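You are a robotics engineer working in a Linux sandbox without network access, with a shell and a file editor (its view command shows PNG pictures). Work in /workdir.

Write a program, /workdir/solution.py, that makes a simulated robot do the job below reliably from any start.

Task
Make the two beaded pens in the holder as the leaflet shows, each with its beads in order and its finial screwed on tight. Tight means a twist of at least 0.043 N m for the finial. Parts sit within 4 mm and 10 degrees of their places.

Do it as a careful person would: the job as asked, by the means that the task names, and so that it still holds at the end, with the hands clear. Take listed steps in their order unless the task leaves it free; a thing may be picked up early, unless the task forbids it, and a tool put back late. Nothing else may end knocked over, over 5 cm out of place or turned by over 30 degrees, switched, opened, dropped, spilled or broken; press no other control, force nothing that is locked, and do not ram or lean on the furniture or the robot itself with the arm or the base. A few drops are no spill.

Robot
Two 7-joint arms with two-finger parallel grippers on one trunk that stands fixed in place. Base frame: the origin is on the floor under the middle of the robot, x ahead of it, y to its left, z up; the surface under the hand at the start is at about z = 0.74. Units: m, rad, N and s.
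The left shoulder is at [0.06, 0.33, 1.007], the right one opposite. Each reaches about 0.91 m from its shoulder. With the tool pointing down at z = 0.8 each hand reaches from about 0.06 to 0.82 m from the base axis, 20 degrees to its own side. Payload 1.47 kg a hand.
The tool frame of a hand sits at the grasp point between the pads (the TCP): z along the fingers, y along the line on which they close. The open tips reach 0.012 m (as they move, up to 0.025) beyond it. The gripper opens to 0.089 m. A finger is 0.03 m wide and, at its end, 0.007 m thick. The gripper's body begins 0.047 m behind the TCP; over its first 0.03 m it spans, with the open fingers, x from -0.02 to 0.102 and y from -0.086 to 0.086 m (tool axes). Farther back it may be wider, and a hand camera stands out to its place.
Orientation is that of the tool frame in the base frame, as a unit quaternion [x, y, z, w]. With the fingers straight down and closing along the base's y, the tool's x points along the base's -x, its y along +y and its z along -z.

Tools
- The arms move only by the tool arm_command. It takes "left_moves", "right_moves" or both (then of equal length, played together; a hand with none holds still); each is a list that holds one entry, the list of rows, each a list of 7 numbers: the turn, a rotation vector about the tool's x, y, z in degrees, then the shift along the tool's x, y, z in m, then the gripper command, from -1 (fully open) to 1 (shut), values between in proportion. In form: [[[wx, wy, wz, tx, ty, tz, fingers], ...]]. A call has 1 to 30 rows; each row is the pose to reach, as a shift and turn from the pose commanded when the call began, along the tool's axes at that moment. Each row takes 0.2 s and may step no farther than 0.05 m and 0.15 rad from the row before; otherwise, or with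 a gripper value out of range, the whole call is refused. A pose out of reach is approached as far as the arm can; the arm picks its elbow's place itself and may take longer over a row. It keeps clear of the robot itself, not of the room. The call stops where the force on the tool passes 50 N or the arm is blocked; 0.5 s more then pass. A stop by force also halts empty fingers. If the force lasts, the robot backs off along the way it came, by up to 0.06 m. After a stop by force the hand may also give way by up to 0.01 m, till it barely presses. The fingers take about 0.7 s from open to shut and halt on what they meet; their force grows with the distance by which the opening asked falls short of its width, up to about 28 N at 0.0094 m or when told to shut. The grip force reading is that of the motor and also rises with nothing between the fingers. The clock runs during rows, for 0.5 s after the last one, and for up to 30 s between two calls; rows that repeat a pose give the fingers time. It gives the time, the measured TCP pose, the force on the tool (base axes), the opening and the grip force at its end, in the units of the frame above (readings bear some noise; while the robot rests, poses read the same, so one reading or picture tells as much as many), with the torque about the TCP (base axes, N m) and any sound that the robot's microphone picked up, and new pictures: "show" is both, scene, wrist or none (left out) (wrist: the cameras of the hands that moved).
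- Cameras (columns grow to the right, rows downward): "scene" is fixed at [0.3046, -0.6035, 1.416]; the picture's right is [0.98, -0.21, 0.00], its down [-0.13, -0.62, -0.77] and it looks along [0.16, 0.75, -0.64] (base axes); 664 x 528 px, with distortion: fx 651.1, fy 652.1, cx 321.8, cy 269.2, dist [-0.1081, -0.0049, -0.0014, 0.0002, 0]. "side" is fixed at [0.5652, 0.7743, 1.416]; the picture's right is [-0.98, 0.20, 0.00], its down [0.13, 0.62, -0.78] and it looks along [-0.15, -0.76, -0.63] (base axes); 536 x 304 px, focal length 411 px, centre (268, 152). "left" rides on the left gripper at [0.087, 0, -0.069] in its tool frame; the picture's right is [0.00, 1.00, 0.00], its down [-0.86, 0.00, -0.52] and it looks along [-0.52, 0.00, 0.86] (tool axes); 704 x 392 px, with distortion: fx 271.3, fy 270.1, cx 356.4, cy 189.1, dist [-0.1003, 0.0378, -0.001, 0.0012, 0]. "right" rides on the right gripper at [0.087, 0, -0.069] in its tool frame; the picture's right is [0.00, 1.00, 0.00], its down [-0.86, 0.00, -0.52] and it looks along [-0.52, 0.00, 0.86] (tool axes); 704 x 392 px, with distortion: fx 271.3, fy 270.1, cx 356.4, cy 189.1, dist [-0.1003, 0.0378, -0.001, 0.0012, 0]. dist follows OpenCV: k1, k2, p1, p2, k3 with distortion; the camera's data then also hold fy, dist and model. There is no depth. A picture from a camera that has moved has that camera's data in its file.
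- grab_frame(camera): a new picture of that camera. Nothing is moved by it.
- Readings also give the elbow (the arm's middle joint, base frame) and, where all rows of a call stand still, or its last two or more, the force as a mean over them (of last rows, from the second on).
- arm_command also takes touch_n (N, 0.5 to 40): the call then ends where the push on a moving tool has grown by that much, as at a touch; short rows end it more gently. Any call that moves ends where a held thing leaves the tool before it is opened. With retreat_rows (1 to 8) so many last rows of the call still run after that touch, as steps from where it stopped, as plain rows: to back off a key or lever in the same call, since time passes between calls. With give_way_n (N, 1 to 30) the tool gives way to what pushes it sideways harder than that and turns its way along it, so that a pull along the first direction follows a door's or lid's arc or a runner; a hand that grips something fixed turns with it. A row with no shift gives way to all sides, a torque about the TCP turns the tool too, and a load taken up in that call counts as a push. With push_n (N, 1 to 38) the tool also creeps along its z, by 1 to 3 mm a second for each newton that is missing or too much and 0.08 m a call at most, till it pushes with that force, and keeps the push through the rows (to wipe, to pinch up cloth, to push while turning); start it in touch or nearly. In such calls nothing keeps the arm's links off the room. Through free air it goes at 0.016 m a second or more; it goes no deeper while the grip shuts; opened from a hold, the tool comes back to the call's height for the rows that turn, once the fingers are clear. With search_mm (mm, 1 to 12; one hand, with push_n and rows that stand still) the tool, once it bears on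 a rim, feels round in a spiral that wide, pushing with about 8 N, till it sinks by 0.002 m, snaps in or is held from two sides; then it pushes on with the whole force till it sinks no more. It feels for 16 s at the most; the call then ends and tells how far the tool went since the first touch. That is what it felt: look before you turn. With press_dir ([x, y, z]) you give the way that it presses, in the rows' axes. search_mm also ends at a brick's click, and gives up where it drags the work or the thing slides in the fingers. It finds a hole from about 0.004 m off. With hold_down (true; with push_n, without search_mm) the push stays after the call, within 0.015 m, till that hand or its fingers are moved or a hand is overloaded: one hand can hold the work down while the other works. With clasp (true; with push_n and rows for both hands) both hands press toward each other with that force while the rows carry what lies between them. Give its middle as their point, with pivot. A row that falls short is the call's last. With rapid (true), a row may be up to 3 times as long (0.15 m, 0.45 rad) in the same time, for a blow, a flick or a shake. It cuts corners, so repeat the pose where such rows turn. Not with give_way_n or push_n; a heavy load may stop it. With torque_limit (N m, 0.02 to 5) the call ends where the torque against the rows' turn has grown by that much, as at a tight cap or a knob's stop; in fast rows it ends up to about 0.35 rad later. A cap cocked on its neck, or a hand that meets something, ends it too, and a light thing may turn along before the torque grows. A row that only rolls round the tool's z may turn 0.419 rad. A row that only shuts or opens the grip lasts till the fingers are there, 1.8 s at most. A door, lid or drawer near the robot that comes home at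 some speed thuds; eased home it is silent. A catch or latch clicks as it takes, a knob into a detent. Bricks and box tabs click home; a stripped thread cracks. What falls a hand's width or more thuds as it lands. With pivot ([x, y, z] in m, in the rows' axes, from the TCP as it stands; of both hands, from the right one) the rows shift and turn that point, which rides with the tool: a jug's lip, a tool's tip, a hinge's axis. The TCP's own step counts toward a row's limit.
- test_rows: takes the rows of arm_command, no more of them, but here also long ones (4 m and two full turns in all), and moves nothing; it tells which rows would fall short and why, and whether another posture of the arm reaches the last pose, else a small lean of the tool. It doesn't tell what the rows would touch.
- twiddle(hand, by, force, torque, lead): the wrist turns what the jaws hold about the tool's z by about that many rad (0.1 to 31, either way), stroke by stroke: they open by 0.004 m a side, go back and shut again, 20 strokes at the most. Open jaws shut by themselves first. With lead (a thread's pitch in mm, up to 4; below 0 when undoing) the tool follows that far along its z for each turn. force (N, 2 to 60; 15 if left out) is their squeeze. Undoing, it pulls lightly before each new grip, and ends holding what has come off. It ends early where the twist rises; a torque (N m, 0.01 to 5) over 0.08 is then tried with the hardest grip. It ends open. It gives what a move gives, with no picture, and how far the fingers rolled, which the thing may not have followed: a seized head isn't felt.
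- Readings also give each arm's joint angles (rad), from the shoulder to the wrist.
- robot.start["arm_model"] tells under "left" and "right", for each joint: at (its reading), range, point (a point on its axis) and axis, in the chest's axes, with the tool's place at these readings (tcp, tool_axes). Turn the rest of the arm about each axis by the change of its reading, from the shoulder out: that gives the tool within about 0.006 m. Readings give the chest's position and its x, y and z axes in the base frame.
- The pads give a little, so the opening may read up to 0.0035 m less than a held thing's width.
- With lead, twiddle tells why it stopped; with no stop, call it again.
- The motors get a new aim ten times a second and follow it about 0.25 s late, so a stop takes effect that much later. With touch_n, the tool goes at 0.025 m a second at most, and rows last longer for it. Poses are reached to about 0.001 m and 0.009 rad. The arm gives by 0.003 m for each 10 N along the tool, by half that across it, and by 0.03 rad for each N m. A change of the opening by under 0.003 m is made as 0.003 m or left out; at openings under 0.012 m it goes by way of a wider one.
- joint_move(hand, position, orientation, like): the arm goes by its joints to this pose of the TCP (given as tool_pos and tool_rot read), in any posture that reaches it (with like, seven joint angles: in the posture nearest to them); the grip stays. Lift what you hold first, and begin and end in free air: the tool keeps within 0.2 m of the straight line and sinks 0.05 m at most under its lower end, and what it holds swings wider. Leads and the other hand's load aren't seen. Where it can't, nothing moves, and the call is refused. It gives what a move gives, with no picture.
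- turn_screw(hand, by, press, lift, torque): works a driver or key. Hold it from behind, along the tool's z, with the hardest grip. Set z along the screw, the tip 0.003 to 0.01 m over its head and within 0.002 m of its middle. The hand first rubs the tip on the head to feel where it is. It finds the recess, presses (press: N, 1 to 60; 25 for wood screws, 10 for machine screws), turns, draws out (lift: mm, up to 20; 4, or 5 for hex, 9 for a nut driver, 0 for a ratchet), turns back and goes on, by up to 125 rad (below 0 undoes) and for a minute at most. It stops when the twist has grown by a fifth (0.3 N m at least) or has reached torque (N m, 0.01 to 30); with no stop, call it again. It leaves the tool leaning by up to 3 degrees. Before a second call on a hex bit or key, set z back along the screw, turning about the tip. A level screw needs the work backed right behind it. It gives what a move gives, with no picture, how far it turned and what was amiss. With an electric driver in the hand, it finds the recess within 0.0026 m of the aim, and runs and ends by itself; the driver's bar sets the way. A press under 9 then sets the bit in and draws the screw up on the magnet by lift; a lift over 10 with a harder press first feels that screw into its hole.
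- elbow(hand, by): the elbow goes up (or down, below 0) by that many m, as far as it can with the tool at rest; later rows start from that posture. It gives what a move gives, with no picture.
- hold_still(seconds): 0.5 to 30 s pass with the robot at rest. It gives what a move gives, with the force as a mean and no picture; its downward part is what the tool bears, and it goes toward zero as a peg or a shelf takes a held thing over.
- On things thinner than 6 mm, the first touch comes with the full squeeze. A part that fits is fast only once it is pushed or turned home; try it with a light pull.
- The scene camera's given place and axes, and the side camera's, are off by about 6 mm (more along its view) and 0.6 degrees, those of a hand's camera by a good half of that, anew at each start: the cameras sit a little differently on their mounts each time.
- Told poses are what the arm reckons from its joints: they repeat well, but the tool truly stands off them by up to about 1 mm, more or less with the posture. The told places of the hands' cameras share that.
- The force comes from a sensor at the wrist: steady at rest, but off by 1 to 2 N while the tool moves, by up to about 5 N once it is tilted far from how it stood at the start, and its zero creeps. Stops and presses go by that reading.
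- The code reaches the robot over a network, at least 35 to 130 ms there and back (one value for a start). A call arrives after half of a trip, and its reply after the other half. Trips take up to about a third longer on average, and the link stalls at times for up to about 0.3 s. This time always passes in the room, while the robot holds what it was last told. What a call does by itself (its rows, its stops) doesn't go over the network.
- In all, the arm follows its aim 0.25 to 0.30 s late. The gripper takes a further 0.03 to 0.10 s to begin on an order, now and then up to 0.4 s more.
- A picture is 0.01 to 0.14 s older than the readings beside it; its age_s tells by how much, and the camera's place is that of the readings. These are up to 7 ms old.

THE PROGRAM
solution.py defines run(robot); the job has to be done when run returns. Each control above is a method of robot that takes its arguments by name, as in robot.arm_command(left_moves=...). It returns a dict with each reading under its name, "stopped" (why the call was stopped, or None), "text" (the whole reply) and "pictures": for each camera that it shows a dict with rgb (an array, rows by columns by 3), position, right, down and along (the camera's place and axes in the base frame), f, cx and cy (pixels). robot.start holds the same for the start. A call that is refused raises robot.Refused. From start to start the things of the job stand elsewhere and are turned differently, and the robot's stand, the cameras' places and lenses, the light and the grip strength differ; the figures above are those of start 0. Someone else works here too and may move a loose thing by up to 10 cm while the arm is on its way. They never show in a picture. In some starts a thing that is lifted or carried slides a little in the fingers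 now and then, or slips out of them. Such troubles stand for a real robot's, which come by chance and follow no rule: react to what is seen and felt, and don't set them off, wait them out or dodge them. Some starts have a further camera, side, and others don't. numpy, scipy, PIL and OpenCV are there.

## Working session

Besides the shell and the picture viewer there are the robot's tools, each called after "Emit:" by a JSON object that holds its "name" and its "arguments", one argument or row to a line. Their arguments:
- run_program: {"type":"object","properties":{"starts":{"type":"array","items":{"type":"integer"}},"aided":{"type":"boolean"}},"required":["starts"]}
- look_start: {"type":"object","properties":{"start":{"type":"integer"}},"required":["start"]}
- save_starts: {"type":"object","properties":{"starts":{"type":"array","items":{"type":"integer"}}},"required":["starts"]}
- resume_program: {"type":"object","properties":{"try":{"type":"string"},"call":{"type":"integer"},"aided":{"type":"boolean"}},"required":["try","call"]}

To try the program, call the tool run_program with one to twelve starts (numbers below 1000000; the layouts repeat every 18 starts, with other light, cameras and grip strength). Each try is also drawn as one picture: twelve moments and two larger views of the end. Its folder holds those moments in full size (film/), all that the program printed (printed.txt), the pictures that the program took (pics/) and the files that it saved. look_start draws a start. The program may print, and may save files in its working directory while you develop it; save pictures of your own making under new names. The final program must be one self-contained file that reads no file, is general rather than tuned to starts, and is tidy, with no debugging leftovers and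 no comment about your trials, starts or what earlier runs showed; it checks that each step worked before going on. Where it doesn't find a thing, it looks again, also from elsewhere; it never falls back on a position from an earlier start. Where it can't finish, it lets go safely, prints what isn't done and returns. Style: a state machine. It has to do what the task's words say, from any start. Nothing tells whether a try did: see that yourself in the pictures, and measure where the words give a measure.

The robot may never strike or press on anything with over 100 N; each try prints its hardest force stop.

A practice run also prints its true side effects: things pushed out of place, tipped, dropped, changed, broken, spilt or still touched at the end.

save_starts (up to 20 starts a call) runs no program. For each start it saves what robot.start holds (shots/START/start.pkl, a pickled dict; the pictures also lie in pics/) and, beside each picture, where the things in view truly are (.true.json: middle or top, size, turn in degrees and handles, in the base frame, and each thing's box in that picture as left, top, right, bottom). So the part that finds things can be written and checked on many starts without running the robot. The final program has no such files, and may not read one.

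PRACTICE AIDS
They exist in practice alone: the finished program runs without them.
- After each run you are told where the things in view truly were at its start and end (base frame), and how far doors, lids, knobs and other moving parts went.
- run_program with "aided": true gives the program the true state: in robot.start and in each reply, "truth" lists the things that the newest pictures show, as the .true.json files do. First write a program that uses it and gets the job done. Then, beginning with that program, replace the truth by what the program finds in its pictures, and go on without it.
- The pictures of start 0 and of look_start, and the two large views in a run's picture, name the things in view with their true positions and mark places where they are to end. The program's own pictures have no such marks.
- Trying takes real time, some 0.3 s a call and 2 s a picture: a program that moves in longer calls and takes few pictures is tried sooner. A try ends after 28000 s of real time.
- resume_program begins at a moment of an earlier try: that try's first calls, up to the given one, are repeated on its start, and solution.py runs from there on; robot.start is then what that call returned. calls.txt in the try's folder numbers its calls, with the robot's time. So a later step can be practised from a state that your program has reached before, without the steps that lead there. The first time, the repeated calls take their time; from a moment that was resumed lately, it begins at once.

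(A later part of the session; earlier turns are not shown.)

```bash
cd /workdir && ls && wc -l src/* && cat src/a_base.py src/b_arm.py
```

```text
__pycache__
build.sh
dev.py
e1.py
e2.py
e3.py
ed.py
lib0.py
pics
runs
shots
sim.py
solution.py
src
start0
t1.py
t10.py
t11.py
t12.py
t13.py
t14.py
t15.py
t16.py
t17.py
t18.py
t19.py
t2.py
t20.py
t21.py
t22.py
t23.py
t24.py
t25.py
t26.py
t27.py
t3.py
t4.py
t5.py
t6.py
t7.py
t8.py
t9.py
t_grip.py
t_hold.py
t_kin.py
t_pen.py
t_q.py
tmp
tmp_v1.py
truth.py
x4.py
x5.py
x6.py
x7.py
x8.py
x_common.py
  151 src/a_base.py
  389 src/b_arm.py
  153 src/c_holder.py
   60 src/d_leaflet.py
  146 src/e_parts.py
  303 src/f_seeing.py
  124 src/f_seeing2.py
  224 src/g_grasps.py
  388 src/h_job.py
 1938 total
import math
from dataclasses import dataclass, field
from enum import Enum, auto
from itertools import chain, islice

import cv2
import numpy as np
from scipy import ndimage
from scipy.optimize import least_squares, minimize
from scipy.spatial.transform import Rotation

MM = 0.001
DEG = math.pi / 180
UP = np.array([0.0, 0.0, 1.0])
TABLE = 0.74


# ---------------------------------------------------------------- geometry

def unit(v):
    v = np.asarray(v, float)
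    return v / np.maximum(np.linalg.norm(v, axis=-1, keepdims=True), 1e-12)


def turn(rotvec):
    return cv2.Rodrigues(np.asarray(rotvec, float))[0]


def rotvec(rot):
    return Rotation.from_matrix(rot).as_rotvec()


def about_z(angle):
    c, s = math.cos(angle), math.sin(angle)
    return np.array([[c, -s, 0], [s, c, 0], [0, 0, 1.0]])


def about_y(angle):
    c, s = math.cos(angle), math.sin(angle)
    return np.array([[c, 0, s], [0, 1.0, 0], [-s, 0, c]])


def heading(angle):
    return np.array([math.cos(angle), math.sin(angle), 0.0])


def bearing(vector):
    return math.atan2(vector[1], vector[0])


def wrap(angle, period=2 * math.pi):
    return (angle + period / 2) % period - period / 2


def tool_rot(yaw, pitch=0.0):
    """Fingers down; yaw 0 has the camera on the robot's side, pitch swings the fingers toward the camera's side."""
    return about_z(yaw) @ np.diag([-1.0, 1.0, -1.0]) @ about_y(pitch)


def ring(radius, z, count=24, phase=0.0):
    a = phase + 2 * math.pi * np.arange(count) / count
    return np.stack([radius * np.cos(a), radius * np.sin(a), np.full(count, z)], 1)


def box_corners(low, high):
    return np.array([[x, y, z] for x in (low[0], high[0]) for y in (low[1], high[1]) for z in (low[2], high[2])], float)


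@dataclass
class Pose:
    p: np.ndarray
    r: np.ndarray = field(default_factory=lambda: np.eye(3))

    def __matmul__(self, other):
        return Pose(self.p + self.r @ other.p, self.r @ other.r)

    def apply(self, points):
        return np.asarray(points, float) @ self.r.T + self.p

    def inverse(self):
        return Pose(-self.r.T @ self.p, self.r.T)

    def shifted(self, offset):
        return Pose(self.p + offset, self.r)

    def toward(self, other, share):
        return Pose(self.p + share * (other.p - self.p), self.r @ turn(share * rotvec(self.r.T @ other.r)))


# ---------------------------------------------------------------- cameras

class View:
    """A picture with its camera; mount is the camera's true pose in its told frame (shift, rotation vector)."""

    def __init__(self, picture, mount=None):
        self.rgb = np.asarray(picture["rgb"])[:, :, :3].astype(np.float32)
        axes = np.stack([picture["right"], picture["down"], picture["along"]], 1).astype(float)
        left, _, right = np.linalg.svd(axes)
        self.told = Pose(np.array(picture["position"], float), left @ right)
        self.focal = np.array([picture["f"], picture.get("fy", picture["f"])], float)
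        self.centre = np.array([picture["cx"], picture["cy"]], float)
        self.dist = np.array(picture.get("dist", [0.0] * 5), float)
        self.hidden = np.zeros(self.rgb.shape[:2], np.float32)
        self.slopes = None
        self.set_mount(np.zeros(6) if mount is None else mount)

    def set_mount(self, mount):
        self.pose = self.told @ Pose(np.asarray(mount[:3]), turn(mount[3:]))

    def project(self, points):
        local = (np.asarray(points, float) - self.pose.p) @ self.pose.r
        depth = np.maximum(local[..., 2], 0.005)
        x, y = local[..., 0] / depth, local[..., 1] / depth
        k1, k2, p1, p2, k3 = self.dist
        rr = np.minimum(x * x + y * y, 3.0)
        gain = 1 + rr * (k1 + rr * (k2 + rr * k3))
        u = x * gain + 2 * p1 * x * y + p2 * (rr + 2 * x * x)
        v = y * gain + p1 * (rr + 2 * y * y) + 2 * p2 * x * y
        return np.stack([u, v], -1) * self.focal + self.centre

    def rays(self, pixels):
        pixels = np.asarray(pixels, float)
        normal = ((pixels - self.centre) / self.focal).reshape(-1, 1, 2)
        flat = cv2.undistortPointsIter(normal, np.eye(3), self.dist, None, None, (cv2.TERM_CRITERIA_COUNT, 20, 0))
        local = np.concatenate([flat.reshape(pixels.shape), np.ones(pixels.shape[:-1] + (1,))], -1)
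        return unit(local @ self.pose.r.T)

    def on_level(self, pixels, z):
        rays = self.rays(pixels)
        return self.pose.p + rays * ((z - self.pose.p[2]) / np.minimum(rays[..., 2:], -0.01))

    def scale(self, point):
        """Pixels per metre at a point."""
        return self.focal[0] / max((point - self.pose.p) @ self.pose.r[:, 2], 0.005)

    def sample(self, pixels, image=None, border=0.0):
        image = self.rgb if image is None else image
        at = np.asarray(pixels, np.float32)
        grid = at.reshape(-1, at.shape[-2], 2) if at.ndim > 1 else at.reshape(1, 1, 2)
        out = cv2.remap(image, grid, None, cv2.INTER_LINEAR, borderMode=cv2.BORDER_CONSTANT, borderValue=[border] * 3)
        return out.reshape(at.shape[:-1] + image.shape[2:])

    def sees(self, pixels):
        return self.sample(pixels, self.hidden, border=1.0) < 0.05

    def hide(self, points, grow=2):
        """Marks the convex body through these points as an obstruction."""
        outline = cv2.convexHull(np.round(self.project(points)).astype(np.int32))
        cv2.fillConvexPoly(self.hidden, outline, 1.0)
        if grow:
            cv2.polylines(self.hidden, [outline], True, 1.0, 2 * grow)


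# ---------------------------------------------------------------- the arms

FULL_OPENING = 0.089
TIP = 0.025            # reach of the fingertips beyond the TCP at small openings
WRIST_ROLL = 2.7       # usable roll of the wrist to either side
CAMERA = Pose(np.array([0.0869, 0.0, -0.0694]), np.array([[0, -0.8558, -0.5173], [1, 0, 0], [0, -0.5173, 0.8558]]))


class Kinematics:
    def __init__(self, model, chest):
        self.at = np.array(model["at"], float)
        self.limits = np.array(model["range"], float)
        self.points = chest.apply(model["point"])
        self.axes = unit(np.array(model["axis"], float) @ chest.r.T)
        left, _, right = np.linalg.svd(np.array(model["tool_axes"], float).T)
        self.tool = chest @ Pose(np.array(model["tcp"], float), left @ right)
        self.shoulder = self.points[0]

    def forward(self, joints):
        """The tool's pose, a point on each joint's axis, and the axes."""
        rot, shift = np.eye(3), np.zeros(3)
        points, axes = np.empty((7, 3)), np.empty((7, 3))
        for i in range(7):
            points[i], axes[i] = rot @ self.points[i] + shift, rot @ self.axes[i]
            rot = rot @ turn(self.axes[i] * (joints[i] - self.at[i]))
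            shift = points[i] - rot @ self.points[i]
        return Pose(rot @ self.tool.p + shift, rot @ self.tool.r), points, axes

    def solve(self, goal, joints, rounds=8):
        """Least joint motion to the goal, as the controller does it; None where that fails."""
        joints = np.array(joints, float)
        for _ in range(rounds):
            pose, points, axes = self.forward(joints)
            error = np.concatenate([goal.p - pose.p, 0.3 * cv2.Rodrigues(goal.r @ pose.r.T)[0].ravel()])
            if error @ error < 1e-6:
                inside = np.all(joints > self.limits[:, 0] + 0.08) and np.all(joints < self.limits[:, 1] - 0.08)
                return joints if inside and joints[3] > 0.62 else None
            jacobian = np.vstack([np.cross(axes, pose.p - points).T, 0.3 * axes.T])
            step = jacobian.T @ np.linalg.solve(jacobian @ jacobian.T + 1e-4 * np.eye(6), error)
            joints += step * min(1.0, 0.4 / max(np.abs(step).max(), 1e-9))
        return None


@dataclass
class Stance:
    """Where a hand stands; the line on which its fingers close is always level."""
    p: np.ndarray
    yaw: float
    pitch: float = 0.0

    @property
    def pose(self):
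        return Pose(self.p, tool_rot(self.yaw, self.pitch))

    def shifted(self, offset):
        return Stance(self.p + offset, self.yaw, self.pitch)

    def toward(self, other, share):
        return Stance(self.p + share * (other.p - self.p), self.yaw + share * (other.yaw - self.yaw),
                      self.pitch + share * (other.pitch - self.pitch))

    def steps_to(self, other, stride=0.035, swing=0.13):
        angle = math.hypot(other.yaw - self.yaw, other.pitch - self.pitch)
        count = max(1, math.ceil(np.linalg.norm(other.p - self.p) / stride), math.ceil(angle / swing))
        return [self.toward(other, (i + 1) / count) for i in range(count)]

    @staticmethod
    def placing(tool_point, at, yaw, pitch=0.0):
        """The stance that brings a point of the tool frame to a place."""
        return Stance(at - tool_rot(yaw, pitch) @ np.asarray(tool_point, float), yaw, pitch)

    @staticmethod
    def of(pose):
        yaw = math.atan2(-pose.r[0, 1], pose.r[1, 1])
        fingers = about_z(-yaw) @ pose.r[:, 2]
        return Stance(pose.p, yaw, math.atan2(-fingers[0], -fingers[2]))


def tip_reach(opening):
    """How far the fingertips stand beyond the TCP; they swing on links of 55 mm."""
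    return TIP - 0.055 + math.sqrt(0.055 ** 2 - (opening / 2 - 0.009) ** 2)


def gripper_boxes(opening):
    """The hand as boxes (low and high corners) in its tool frame."""
    half, tip = opening / 2, tip_reach(opening)
    boxes = []
    for sign in (-1, 1):
        for inner, outer, back, front in ((0, 0.008, 0.022, 0), (0, 0.016, 0.036, 0.022), (0, 0.028, 0.075, 0.036)):
            ys = sorted([sign * (half + inner), sign * (half + outer)])
            boxes.append([[-0.016, ys[0], tip - back], [0.016, ys[1], tip - front]])
    wide = 0.05 + 0.41 * opening
    boxes += [[[-0.016, -wide, -0.09], [0.016, wide, -0.028]],
              [[-0.028, -0.052, -0.08], [0.028, 0.052, -0.047]],
              [[-0.04, -0.052, -0.2], [0.04, 0.052, -0.08]],
              [[-0.066, -0.026, -0.13], [-0.03, 0.026, -0.075]],
              [[0.066, -0.024, -0.108], [0.106, 0.024, -0.056]],
              [[0.03, -0.012, -0.135], [0.08, 0.012, -0.085]]]
    return np.array(boxes)


def outside_by(points, low, high):
    return np.sqrt((np.maximum(np.maximum(low - points, points - high), 0) ** 2).sum(-1))


def balls_at(points, radius):
    points = np.asarray(points, float).reshape(-1, 3)
    return np.column_stack([points, np.broadcast_to(radius, len(points))])


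class Block:
    """A box in its own frame, with small balls along its edges."""

    def __init__(self, pose, low, high, spacing):
        self.pose, self.low, self.high = pose, np.array(low, float), np.array(high, float)
        self.corners = pose.apply(box_corners(low, high))
        edges = [(self.corners[i], self.corners[i | bit]) for i in range(8) for bit in (1, 2, 4) if not i & bit]
        points = [np.linspace(a, b, 2 + int(np.linalg.norm(b - a) / spacing)) for a, b in edges]
        self.edges = balls_at(np.vstack(points), spacing / 8)

    def gap_to(self, balls):
        return float((outside_by((balls[:, :3] - self.pose.p) @ self.pose.r, self.low, self.high) - balls[:, 3]).min())


class Obstacles:
    """What stands on the table, as blocks and balls (x, y, z, radius)."""

    def __init__(self, blocks=(), balls=()):
        self.blocks = list(blocks)
        self.balls = np.vstack([np.zeros((0, 4)), *balls])
        self.with_edges = np.vstack([self.balls] + [block.edges for block in self.blocks])

    def gap_to_hand(self, pose, opening):
        boxes = gripper_boxes(opening)
        corners = balls_at(pose.apply(np.where(box_corners([0] * 3, [1] * 3), boxes[:, None, 1], boxes[:, None, 0])), -1e-4)
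        gaps = [0.05] + [block.gap_to(corners) - 2e-4 for block in self.blocks]
        local = (self.with_edges[:, :3] - pose.p) @ pose.r
        near = outside_by(local, boxes[:, 0].min(0), boxes[:, 1].max(0)) < 0.04
        if near.any():
            gaps.append((outside_by(local[near, None], boxes[:, 0], boxes[:, 1]).min(1) - self.with_edges[near, 3]).min())
        return float(min(gaps))

    def gap_to_balls(self, balls):
        if not len(balls):
            return 0.05
        apart = np.linalg.norm(self.balls[:, None, :3] - balls[None, :, :3], axis=2) - self.balls[:, 3:] - balls[None, :, 3]
        return min([float(apart.min(initial=0.05))] + [block.gap_to(balls) for block in self.blocks])

    def gap_to_arm(self, pose, points):
        flange = pose.apply([0, 0, -0.2])
        links = [points[3] + t * (points[5] - points[3]) for t in (0, 0.25, 0.5, 0.75, 1)] + [flange, pose.apply([0, 0, -0.25])]
        balls = balls_at(links, [0.065, 0.06, 0.06, 0.06, 0.065, 0.045, 0.05])
        return min(self.gap_to_balls(balls), float((balls[:, 2] - balls[:, 3]).min()) - TABLE - 0.01)

    def hide_from(self, eye, target, radius):
        """Whether something stands in the line of sight."""
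        shares = np.linspace(0.02 / np.linalg.norm(eye - target), 1, 40)[:, None]
        return self.gap_to_balls(balls_at(target + shares * (eye - target), radius * (1 - shares[:, 0]))) <= 0


@dataclass
class Bulk:
    """How wide a hand is open, and what it carries, as balls in its tool frame."""
    opening: float
    load: np.ndarray = field(default_factory=lambda: np.zeros((0, 4)))

    @property
    def cruising_height(self):
        return 1.06 if len(self.load) > 1 else 1.0


def lowest_of_hand(pose, opening):
    boxes = gripper_boxes(opening)
    return pose.p[2] + float(np.minimum(boxes[:, 0] * pose.r[2], boxes[:, 1] * pose.r[2]).sum(1).min())


def with_hand(view, opening):
    """Adds the tool's pose to a hand camera's view and marks the fingers in it."""
    view.hidden[:] = 0
    view.tool = view.told @ CAMERA.inverse()
    for low, high in gripper_boxes(opening)[:6]:
        view.hide(view.tool.apply(box_corners(low, high)), grow=2)
    view.hide(view.tool.apply(box_corners([-0.016, -0.07, -0.06], [0.016, 0.07, -0.03])))
    return view


class Trouble(Exception):
    """A step did not go as planned."""


class Arm:
    def __init__(self, robot, name):
        start = robot.start
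        self.robot, self.name = robot, name
        self.side = 1 if name == "right" else -1
        chest = Pose(np.array(start["chest position"], float), np.array(start["chest axes"], float).T)
        self.kinematics = Kinematics(start["arm_model"][name], chest)
        self.mount = np.zeros(6)
        self.holder = None
        self.asked_opening = FULL_OPENING
        self.load = np.zeros((0, 4))
        self.read(start)
        self.aim = self.pose

    # -- readings

    def read(self, reply):
        name = self.name
        self.reply = reply
        self.pose = Pose(np.array(reply[name + "_tool_pos"], float), Rotation.from_quat(reply[name + "_tool_rot"]).as_matrix())
        self.joints = np.array(reply[name + "_joint angles"], float)
        self.force = np.array(reply[name + "_ft_force"], float)
        self.torque = np.array(reply[name + "_wrist_torque"], float)
        self.opening = float(reply[name + "_grip_width"])
        self.stopped = reply["stopped"]

    @property
    def stance(self):
        return Stance.of(self.aim)

    def look(self):
        view = View(self.robot.grab_frame(camera=self.name)["pictures"][self.name], self.mount)
        return with_hand(view, self.opening)

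    # -- moves

    def follow(self, poses, opening=None, **options):
        """Runs through the poses, one a row; False where a touch that was asked for ended it."""
        if opening is not None:
            self.asked_opening = opening
        fingers = float(np.clip(1 - 2 * self.asked_opening / FULL_OPENING, -1, 1))
        for first in range(0, len(poses), 30):
            chunk = poses[first:first + 30]
            steps = [self.aim.inverse() @ pose for pose in chunk]
            rows = [[*map(float, rotvec(step.r) / DEG), *map(float, step.p), fingers] for step in steps]
            self.read(self.robot.arm_command(**{self.name + "_moves": [rows]}, **options))
            if not self.arrived(chunk[-1], np.linalg.norm(steps[-1].p) > 0.004 and not options):
                if self.stopped and "touch_n" in options and not self.lost_load:
                    return False
                raise Trouble(f"the {self.name} hand did not arrive ({self.stopped or 'it fell short'})")
        return True

    def arrived(self, goal, unloaded):
        """Keeps track of the commanded pose, which the readings follow only in small steps."""
        astray = np.linalg.norm(self.pose.p - goal.p) > 0.005 or np.linalg.norm(rotvec(self.pose.r.T @ goal.r)) > 0.04
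        if self.stopped or astray:
            self.aim = self.pose
            return False
        self.aim = goal.toward(self.pose, 0.25) if unloaded else goal
        return True

    @property
    def lost_load(self):
        return self.asked_opening == 0 and (self.opening < 0.006 or "left the tool" in (self.stopped or ""))

    def move(self, *stances, opening=None, stride=0.035, **options):
        here = self.stance
        offset = (stances[0].yaw - here.yaw) - wrap(stances[0].yaw - here.yaw)
        here = Stance(here.p, here.yaw + offset, here.pitch)
        poses = []
        for stance in stances:
            poses += [step.pose for step in here.steps_to(stance, stride)]
            here = stance
        return self.follow(poses, opening, **options)

    def set_opening(self, opening):
        return self.follow([self.aim], opening)

    # -- planning

    def roll(self, stance):
        """The wrist's roll from its middle, where the camera faces away from the shoulder."""
        offset = stance.p - self.kinematics.shoulder
        return wrap(stance.yaw - math.atan2(offset[1], offset[0]) - math.pi)

    def posture(self, stance):
        """Joints that reach the stance with the elbow up and the wrist well bent, or None."""
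        wrist = stance.pose.apply([0, 0, -0.25])
        offset = wrist - self.kinematics.shoulder
        azimuth = math.atan2(offset[1], offset[0])
        roll = wrap(stance.yaw - azimuth - math.pi)
        if np.linalg.norm(offset) > 0.73 or abs(roll) > WRIST_ROLL:
            return None
        joints = [self.side * azimuth, 0.5, 0, 1.7, 0, 1.0, -self.side * roll]
        for pitch in np.linspace(0, stance.pitch, 1 + math.ceil(abs(stance.pitch) / 0.3)):
            joints = self.kinematics.solve(Stance.placing([0, 0, -0.25], wrist, stance.yaw, pitch).pose, joints, rounds=20)
            if joints is None:
                return None
        return joints if joints[5] > 0.28 else None

    def clear_at(self, pose, joints, obstacles, bulk, margin):
        load = balls_at(pose.apply(bulk.load[:, :3]), bulk.load[:, 3])
        return (lowest_of_hand(pose, bulk.opening) >= TABLE + margin and np.all(load[:, 2] - load[:, 3] >= TABLE + margin)
                and obstacles.gap_to_hand(pose, bulk.opening) >= margin and obstacles.gap_to_balls(load) >= margin
                and obstacles.gap_to_arm(pose, self.kinematics.forward(joints)[1]) >= 0.005)

    def trace(self, stances, joints, obstacles, bulk):
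        """The joints at the end of the way through the stances, or None where it is out of reach or not clear."""
        first, last = stances[0].p, stances[-1].p
        for before, after in zip(stances, stances[1:]):
            for step in before.steps_to(after, 0.015, 0.13):
                from_end = min(np.linalg.norm(step.p - first), np.linalg.norm(step.p - last))
                previous, joints = joints, self.kinematics.solve(step.pose, joints)
                if joints is None or np.abs(joints - previous).max() > 0.3:
                    return None
                if not self.clear_at(step.pose, joints, obstacles, bulk, min(0.015, 0.0005 + 0.15 * from_end)):
                    return None
        return joints

    def drawn_in(self, stance, z):
        """The stance lifted to a height, and drawn toward the shoulder as far as the reach asks."""
        high = Stance(np.array([stance.p[0], stance.p[1], max(z, stance.p[2])]), stance.yaw, stance.pitch)
        wrist = high.pose.apply([0, 0, -0.25]) - self.kinematics.shoulder
        beyond = np.linalg.norm(wrist[:2]) - 0.07 - math.sqrt(max(0.62 ** 2 - wrist[2] ** 2, 0.01))
        return high.shifted(-unit(wrist * [1, 1, 0]) * max(beyond, 0))

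    def ways(self, start, end):
        """Ways from one stance to another, the plainest first."""
        yield [start, end]
        for z in (0.87, 0.96, 1.03):
            up, down = self.drawn_in(start, z), self.drawn_in(end, z)
            yield from ([start, up, end], [start, down, end], [start, up, down, end])
        for z in (0.96, 1.03):
            for pitches in ((start.pitch, end.pitch), (0.0, 0.0)):
                out, back = (stance.shifted(-0.06 * stance.pose.r[:, 2]) for stance in (start, end))
                up, down = (self.drawn_in(Stance(stance.p, stance.yaw, pitch), z) for stance, pitch in zip((out, back), pitches))
                yield [start, out, self.drawn_in(out, z), up, down, self.drawn_in(back, z), back, end]

    def plan(self, goal, obstacles, bulk, start=None, joints=None):
        """Stances that lead to the goal through free air and the joints there, or None."""
        start = self.stance if start is None else start
        joints = self.joints if joints is None else joints
        nearest = start.yaw + wrap(goal.yaw - start.yaw)
        yaws = sorted((nearest + k * 2 * math.pi for k in (-1, 0, 1)),
                      key=lambda yaw: abs(joints[6] - self.side * (yaw - start.yaw)))[:2]
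        for yaw in yaws:
            if abs(joints[6] - self.side * (yaw - start.yaw)) > 4.4:
                continue
            for way in self.ways(start, Stance(goal.p, yaw, goal.pitch)):
                arrival = self.trace(way, joints, obstacles, bulk)
                if arrival is not None:
                    return way, arrival
        return None

    def way_down(self, goal, obstacles, bulk):
        """A stance high over the goal from which it can be reached, with its joints; None where there is none."""
        joints = self.posture(goal)
        if joints is None or not self.clear_at(goal.pose, joints, obstacles, bulk, 0.001):
            return None
        for high in (self.drawn_in(goal, bulk.cruising_height), self.drawn_in(Stance(goal.p, goal.yaw), bulk.cruising_height)):
            joints = self.posture(high)
            if joints is not None and self.plan(goal, obstacles, bulk, high, joints) is not None:
                return high, joints
        return None

    def travel(self, goal, obstacles, opening=None):
        """Goes to the goal through free air."""
        bulk = Bulk(max(opening or 0, self.opening), self.load)
        plan = self.plan(goal, obstacles, bulk)
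        wanted = self.posture(goal)
        if plan is None or (wanted is not None and np.abs(plan[1] - wanted).max() > 1.0):
            self.change_posture(goal, obstacles, bulk)
            plan = self.plan(goal, obstacles, bulk)
        if plan is None:
            raise Trouble(f"there is no clear way for the {self.name} hand")
        self.move(*plan[0], opening=opening)

    def change_posture(self, goal, obstacles, bulk):
        """Rises, then swings by the joints to stand high over the goal with the elbow up."""
        high, wanted = self.way_down(goal, obstacles, bulk) or (None, None)
        here = self.stance
        rises = [self.drawn_in(here, bulk.cruising_height), self.drawn_in(Stance(here.p, here.yaw), bulk.cruising_height),
                 here.shifted(0.1 * UP), here.shifted(0.05 * UP), here]
        for above in rises if high else ():
            rise = self.plan(above, obstacles, bulk)
            if rise is None or not all(self.clear_at(self.kinematics.forward(joints)[0], joints, obstacles, bulk, 0.025)
                                       for joints in np.linspace(rise[1], wanted, 30)):
                continue
            self.move(*rise[0])
            try:
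                self.read(self.robot.joint_move(hand=self.name, position=high.p.tolist(), like=wanted.tolist(),
                                                orientation=Rotation.from_matrix(high.pose.r).as_quat().tolist()))
            except self.robot.Refused:
                continue
            if not self.arrived(high.pose, True) and self.stopped:
                raise Trouble(f"the {self.name} hand did not arrive ({self.stopped})")
            return
```

```bash
cd /workdir && cat src/e_parts.py src/g_grasps.py
```

```text
# ---------------------------------------------------------------- the parts

SHOULDER_SEATED = 0.028    # a seated barrel's top, over the holder's top
BARREL_LENGTH, PEN_POINT, COLLAR_TOP, ROD_TOP = 0.062, 0.078, 0.004, 0.069
ROD_RADIUS = 0.00125
PEN_PLAY = 0.003           # how far a seated pen's tip can lean


@dataclass
class Shape:
    """A convex body round its hole's axis (z); fingers close along its y, which repeats every period."""
    name: str
    points: np.ndarray
    width: float
    period: float
    tilts: tuple = ()          # of its axis, in degrees, at which it comes to rest after a fall

    @property
    def height(self):
        return float(np.ptp(self.points[:, 2]))

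    @property
    def middle(self):
        return (self.points[:, 2].min() + self.height / 2) * UP

    @property
    def radius(self):
        return float(np.linalg.norm(self.points[:, :2], axis=1).max())

    def is_upright(self, pose):
        """A bead may stand either way up."""
        return (pose.r[2, 2] if self is FINIAL else abs(pose.r[2, 2])) > 0.95

    def on_table(self, point, rot):
        return Pose(np.array([point[0], point[1], TABLE - (self.points @ rot[2]).min()]), rot)

    def tipped(self, point, tilt, direction):
        """On the table, on one of its faces, with its axis tilted toward a direction."""
        return self.on_table(point, about_z(direction) @ about_y(tilt) @ about_z(math.pi / 2))


def turned(profile, count=24, phase=0.0):
    """A body from (radius, height) pairs in millimetres."""
    return MM * np.vstack([ring(radius, z, count, phase) for radius, z in profile])


def mirrored(profile):
    return profile + [(radius, -z) for radius, z in profile]


ROUND = Shape("round", turned(mirrored([(7.8, 0.8), (7.3, 2.8), (6.3, 4.7), (4.9, 6.1), (3.5, 7.0)])), 0.0153, 0.0, (30, 50, 70, 90))
DISC = Shape("disc", turned(mirrored([(9.3, 2.8), (8.1, 4.0)])), 0.0185, 0.0, (90,))
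HEXAGON = Shape("hexagon", turned(mirrored([(9.4, 2.5), (4.8, 7.5)]), 6), 0.0164, 60 * DEG, (55, 90))
CUBE = Shape("cube", turned(mirrored([(9.9, 7.0)]), 4, 45 * DEG), 0.014, 90 * DEG, (45, 90))
FINIAL = Shape("finial", turned([(6.6, -7.5), (6.6, 2.5), (5.8, 5.0), (4.0, 6.7), (1.5, 7.5)]), 0.0133, 0.0, (90, 180))
BARREL = Shape("barrel", turned([(7.8, 0.0), (7.8, -62.0), (3.9, -70.0)], 4, 45 * DEG), 0.011, 90 * DEG)


@dataclass(eq=False)
class Part:
    """A bead's or finial's frame lies in its middle, a pen's where the rod leaves the barrel."""
    colour: str
    shape: Shape
    side: str
    pose: Pose = None
    certainty: float = 0.0     # the best score with which it was seen there
    confirmed: bool = False    # whether it was seen from straight above
    upset: bool = False        # whether it may lie any way up
    mounted: bool = False
    tries: int = 0

    def __str__(self):
        return f"{self.colour} {self.shape.name} ({self.side} pen)"

    def resting(self, pose):
        """The pose on the table below a pose."""
        if self.shape is BARREL:
            return self.shape.tipped(pose.p, math.pi / 2, bearing(pose.r[:, 2]))
        return self.shape.on_table(pose.p, about_z(yaw_of(pose)))

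    def balls(self, pose):
        if self.shape is not BARREL:
            return balls_at(pose.p, self.shape.radius + 0.0005)
        along = np.arange(-PEN_POINT + 0.003, ROD_TOP, 0.005)
        return balls_at(pose.apply(along[:, None] * UP), np.where(along < COLLAR_TOP, 0.0065, 0.003))


def leaflet_steps():
    """The parts in the order of the leaflet's steps 2 to 8."""
    return [Part("pink", BARREL, "left"), Part("teal", BARREL, "right"),
            Part("green", CUBE, "right"), Part("red", ROUND, "left"),
            Part("black", DISC, "right"), Part("white", DISC, "left"),
            Part("blue", ROUND, "right"), Part("orange", HEXAGON, "left"),
            Part("teal", DISC, "right"), Part("pink", DISC, "left"),
            Part("purple", HEXAGON, "right"), Part("yellow", CUBE, "left"),
            Part("chrome", FINIAL, "right"), Part("chrome", FINIAL, "left")]


def lying_pose(x, y, z, direction):
    """On its side, with the hole's axis toward the direction."""
    return Pose(np.array([x, y, z], float), about_z(direction) @ about_y(math.pi / 2))


class Bench:
    """What is known of the things on the table."""

    def __init__(self):
        self.parts = leaflet_steps()
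        self.holder = None
        self.fixtures = []

    def set_fixtures(self, holder, leaflet):
        self.holder, self.leaflet = holder, leaflet
        board = leaflet @ Pose(np.zeros(3), about_y(math.asin(LEAFLET_SLOPE[0])))
        half = LEAFLET_WIDTH / 2 + 0.015
        self.fixtures = [Block(holder, HOLDER_BOX[0], HOLDER_BOX[-1], 0.004),
                         Block(holder, [-0.011, -0.092, -0.004], [0.011, 0.092, 0.0015], 0.004),
                         Block(holder, [-0.004, -0.086, -0.004], [0.004, 0.086, 0.0045], 0.004),
                         Block(board, [-0.01, -half, 0], [0.1, half, LEAFLET_HEIGHT + 0.015], 0.02)]

    def pen(self, side):
        return [part for part in self.parts if part.side == side]

    def rise_of(self, part):
        """The height of a mounted part's frame over its hole."""
        pen = self.pen(part.side)
        if part.shape is BARREL:
            return SHOULDER_SEATED
        below = sum(bead.shape.height for bead in pen[1:pen.index(part)])
        return SHOULDER_SEATED + COLLAR_TOP + below + part.shape.height / 2 + 0.001 * (part.shape is FINIAL)

    def seat(self, part, holder=None):
        return (holder or self.holder) @ Pose(HOLES[part.side] + self.rise_of(part) * UP)

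    def loose(self):
        return [part for part in self.parts if not part.mounted]

    def obstacles(self, without=(), finished=False):
        """With finished, as it will be with both pens standing."""
        balls = [part.balls(part.pose) for part in self.loose() if part.pose is not None and part not in without
                 and not (finished and part.shape is BARREL)]
        balls += [part.balls(self.seat(part)) + [0, 0, 0, PEN_PLAY] for part in self.parts
                  if (part.mounted or finished) and part not in without]
        return Obstacles(self.fixtures, balls)


# ---------------------------------------------------------------- choosing grasps, places and viewpoints

HALF_FINGER = 0.015
HOVER = 0.018              # a held part stops this far over the rod or the hole, to be looked at
PEN_ENTRY = 0.040          # a pen is let go with its point this deep in the hole
PEN_CAUGHT = 0.025         # from this depth on it slides home by its own weight


@dataclass
class Grasp:
    arm: Arm
    stance: Stance
    opening: float
    cost: float = 0.0
    approach: float = 0.045    # the part is approached, and left, along the fingers over this length

    @property
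    def above(self):
        return self.stance.shifted(-self.approach * self.stance.pose.r[:, 2])

    def gap(self, obstacles):
        return min(obstacles.gap_to_hand(self.stance.toward(self.above, share).pose, self.opening) for share in (0, 0.5, 1))


def pinch(point, yaw, pitch, inset, height):
    """The stance with the fingertips' lower corner at a height over the table, and the point inset from that corner."""
    sign = 1 if pitch <= 0 else -1
    corner = np.array([point[0], point[1], TABLE + height]) - sign * inset * heading(yaw)
    return Stance.placing([sign * HALF_FINGER, 0, TIP], corner, yaw, pitch)


def pinches(part, pose, to_mount, square):
    """(stance, width, cost) for the ways to take a part; to be mounted it is held so that the hand can bring it there."""
    shape = part.shape
    if shape is BARREL:
        away = math.atan2(-pose.r[1, 2], -pose.r[0, 2])
        if to_mount:
            return [(pinch(pose.apply([0, 0, -0.007]), away, pitch * DEG, 0, 0.0015), shape.width, cost)
                    for pitch, cost in ((-30, 0), (-36, 0.8), (-24, 2.5))]
        return [(pinch(pose.apply([0, 0, z]), away + flip, pitch * DEG, 0.006 if pitch else HALF_FINGER, 0.0015),
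                 shape.width, abs(pitch) / 15)
                for z in (-0.015, -0.03, -0.045) for flip in (0, math.pi) for pitch in (0, 25, -25)]
    any_yaw = list(square + np.arange(24) * 15 * DEG)
    yaws = list(yaw_of(pose) + np.arange(0, 2 * math.pi - 0.01, shape.period)) if shape.period else any_yaw
    turns = [(yaw, shape.width, 0) for yaw in yaws]
    if not shape.is_upright(pose):
        turns = [(bearing(pose.r[:, 2]) + yaw, 2 * shape.radius, 0) for yaw in np.arange(0, 360, 180 if shape is DISC else 90) * DEG]
    elif to_mount:
        return [(pinch(pose.p, yaw, 0, HALF_FINGER, 0.004 if shape is FINIAL else 0.0015), shape.width, 0) for yaw in yaws]
    elif shape.period:
        turns += [(yaw, 2 * shape.radius, 2.5) for yaw in any_yaw if abs(wrap(yaw - yaw_of(pose), shape.period)) < 0.3 * shape.period]
    cover, higher = (0.0025, 0.0035) if shape is DISC else (0.0035, 0.005)
    choices = [(0, HALF_FINGER + shift, height, 100 * abs(shift) + 400 * height)
               for shift in (0, 0.005, -0.005, 0.009, -0.009, 0.0115, -0.0115) for height in (0.0015, higher)]
    choices += [(pitch * DEG, cover / math.tan(abs(pitch) * DEG), 0.0015, 0.6 + (pitch / 18) ** 2) for pitch in (15, -15, 28, -28, 42, -42)]
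    return [(pinch(pose.p, yaw, pitch, inset, height), width, cost + askew)
            for yaw, width, askew in turns for pitch, inset, height, cost in choices]


def gripped(held):
    """Closing fingers centre a part between them and square it to their faces."""
    across, axis = np.array([0, 1.0, 0]), unit(held.r[:, 2] * [1, 0, 1])
    return Pose(held.p * [1, 0, 1], np.stack([np.cross(across, axis), across, axis], 1))


def upright_pitch(held):
    """The hand's pitch that sets a held part's axis upright."""
    return math.atan2(held.r[0, 2], -held.r[2, 2])


def entering_end(part):
    return np.array([0, 0, -PEN_POINT if part.shape is BARREL else -part.shape.height / 2])


class Planner:
    def __init__(self, bench, arms):
        self.bench, self.arms = bench, arms
        self.fumbled = []        # stances in which a grasp has failed

    def mouth(self, part, arm):
        """Where a part first meets what takes it: the hole's rim or the rod's top."""
        rise = 0 if part.shape is BARREL else SHOULDER_SEATED + ROD_TOP
        return arm.holder.apply(HOLES[part.side] + rise * UP)

    def depth(self, part):
        """How far beyond its mouth a part is carried."""
        if part.shape is BARREL:
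            return PEN_ENTRY
        return SHOULDER_SEATED + ROD_TOP - self.bench.rise_of(part) + part.shape.height / 2 - 0.0015

    def delivery(self, part, arm, held):
        """The stance from which the arm can mount a part that it holds this way, or None."""
        around = self.bench.obstacles(without=self.bench.pen(part.side))
        pitch, square = upright_pitch(held), yaw_of(arm.holder)
        over = self.mouth(part, arm) + HOVER * UP
        stances = [Stance.placing(held.apply(entering_end(part)), over, square + yaw, pitch)
                   for yaw in np.arange(0, 2 * math.pi - 0.01, part.shape.period or 30 * DEG)]

        def strain(stance):
            cramped = max(0.27 - stance.pose.apply([0, 0, -0.31])[0], 0)
            return abs(arm.roll(stance)) + 1.5 * abs(math.sin(stance.yaw - square)) + 40 * cramped

        for stance in sorted(stances, key=strain):
            end = stance.shifted(-(HOVER + self.depth(part)) * UP)
            joints = arm.posture(stance)
            if joints is None or around.gap_to_hand(end.pose, part.shape.width + 0.014) < 0.002:
                continue
            if arm.trace([stance, end], joints, around, Bulk(part.shape.width)) is not None:
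                if arm.way_down(stance, self.bench.obstacles(without=[part]), Bulk(part.shape.width, part.balls(held))):
                    return stance
        return None

    def grasps(self, part, pose, obstacles, to_mount, favoured=None):
        """The grasps that can be made, the best first."""
        found = []
        approach = 0.07 if obstacles.gap_to_balls(part.balls(pose.shifted(0.04 * UP))) < 0.008 else 0.045
        for stance, width, cost in pinches(part, pose, to_mount, yaw_of(self.bench.holder)):
            if any(np.linalg.norm(stance.p - old.p) < 0.006 and abs(wrap(stance.yaw - old.yaw)) < 0.4
                   and abs(stance.pitch - old.pitch) < 0.08 for old in self.fumbled[-4:]):
                continue
            for slack in (0.014, 0.008):
                opening = width + slack
                gap = Grasp(None, stance, opening, cost, approach).gap(obstacles)
                if gap >= 0.004:
                    break
            if gap < (0.003 if to_mount else 0.0012):
                continue
            cost += 300 * max(0.012 - gap, 0) + 200 * (0.014 - slack)
            for arm in self.arms:
                stretch = np.linalg.norm(stance.pose.apply([0, 0, -0.25]) - arm.kinematics.shoulder)
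                strain = 0.4 * abs(arm.roll(stance)) + 15 * max(stretch - 0.6, 0) + 0.8 * (arm is not favoured)
                found.append(Grasp(arm, stance, opening, cost + strain, approach))
        deliverable = {}
        for grasp in sorted(found, key=lambda grasp: grasp.cost):
            arm = grasp.arm
            if deliverable.get((arm, grasp.stance.pitch)) is False:
                continue
            joints = arm.posture(grasp.above)
            if joints is None or arm.posture(grasp.stance) is None:
                continue
            if arm.trace([grasp.above, grasp.stance], joints, Obstacles(), Bulk(grasp.opening)) is None:
                continue
            held = grasp.stance.pose.inverse() @ pose
            if to_mount and not deliverable.setdefault((arm, grasp.stance.pitch), self.delivery(part, arm, held) is not None):
                continue
            if arm.way_down(grasp.above, obstacles, Bulk(grasp.opening, part.balls(held))):
                yield grasp

    def can_mount(self, part, pose):
        """Whether a part at this pose can be taken and mounted when its turn comes."""
        obstacles = self.bench.obstacles(without=[part], finished=part.shape is not BARREL)
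        return next(self.grasps(part, pose, obstacles, True), None) is not None

    def hemmed_in(self, part):
        """Whether a bead or finial lies so near the holder that it has to be moved before it can be mounted."""
        if part.shape is BARREL or part.certainty == 0 or np.linalg.norm(part.pose.p - self.bench.holder.p) > 0.15:
            return False
        return not self.can_mount(part, part.pose)

    def way_to_take(self, part, to_mount, favoured):
        """A grasp, and where to put the part down first if it cannot be mounted from where it lies."""
        obstacles = self.bench.obstacles(without=[part])
        if to_mount:
            for grasp in self.grasps(part, part.pose, obstacles, True, favoured):
                return grasp, None
        for grasp in islice(self.grasps(part, part.pose, obstacles, False, favoured), 6):
            there = self.place_aside(part, grasp)
            if there:
                return grasp, there
        self.fumbled.clear()
        raise Trouble("there is no way to take it")

    def place_aside(self, part, grasp):
        """The stance at which to put a part down where it can then be taken to be mounted, or None."""
        held = grasp.stance.pose.inverse() @ part.pose
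        now, later = self.bench.obstacles(without=[part]), self.bench.obstacles(without=[part], finished=True)
        spots = level_grid([0.5, -0.03], 0.16, 0.33, 0.03, part.pose.p[2]).reshape(-1, 3)
        room = 0.022 if part.shape is BARREL else 0.035
        for spot in sorted(spots, key=lambda spot: np.linalg.norm(spot - part.pose.p)):
            if np.linalg.norm((spot - self.bench.holder.p) * [1, 0.75, 0]) < 0.11:
                continue
            offset = spot - grasp.arm.kinematics.shoulder
            relaxed = math.atan2(offset[1], offset[0]) + math.pi
            for yaw in (grasp.stance.yaw, relaxed, relaxed + 1, relaxed - 1, relaxed + 2, relaxed - 2):
                there = Grasp(grasp.arm, Stance.placing(held.p, spot, yaw, grasp.stance.pitch), grasp.opening)
                pose = there.stance.pose @ held
                if min(now.gap_to_balls(part.balls(pose)), later.gap_to_balls(part.balls(pose))) < room or there.gap(now) < 0.01:
                    continue
                if grasp.arm.posture(there.stance) is None or not grasp.arm.way_down(there.above, now, Bulk(grasp.opening, part.balls(held))):
                    continue
                if self.can_mount(part, pose):
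                    return there
                if part.shape is not BARREL:
                    break
        return None

    def viewpoints(self, target, distance, favoured, pitches=(31, 15, 45, 0), turned_by=0.0, arms=None):
        """(arm, stance) from which a hand's camera sees the target, the handiest first."""
        obstacles = self.bench.obstacles()
        choices = []
        for arm in arms or self.arms:
            offset = target - arm.kinematics.shoulder
            for roll in np.arange(-120, 121, 30) * DEG:
                for rank, pitch in enumerate(pitches):
                    for farther in (0, 0.05, 0.11):
                        stance = viewing(target, math.atan2(offset[1], offset[0]) + math.pi + roll, pitch * DEG, distance + farther)
                        cost = (0.5 * abs(roll - turned_by) + 0.7 * rank + 15 * farther + 1.0 * (arm is not favoured)
                                + 12 * max(np.linalg.norm(offset[:2]) - 0.62, 0))
                        choices.append((cost, arm, stance))
        for _, arm, stance in sorted(choices, key=lambda choice: choice[0]):
            if obstacles.gap_to_hand(stance.pose, LOOKING_OPENING) < 0.015:
                continue
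            if not obstacles.hide_from((stance.pose @ CAMERA).p, target, 0.006) and arm.way_down(stance, obstacles, Bulk(LOOKING_OPENING)):
                yield arm, stance


LOOKING_OPENING = 0.032


def viewing(target, yaw, pitch, distance, aside=(0, -0.12)):
    """The stance that has the target at this distance from the hand's camera, aside from its axis by these slopes."""
    return Stance.placing(CAMERA.apply(distance * unit([*aside, 1])), target, yaw, pitch)
```

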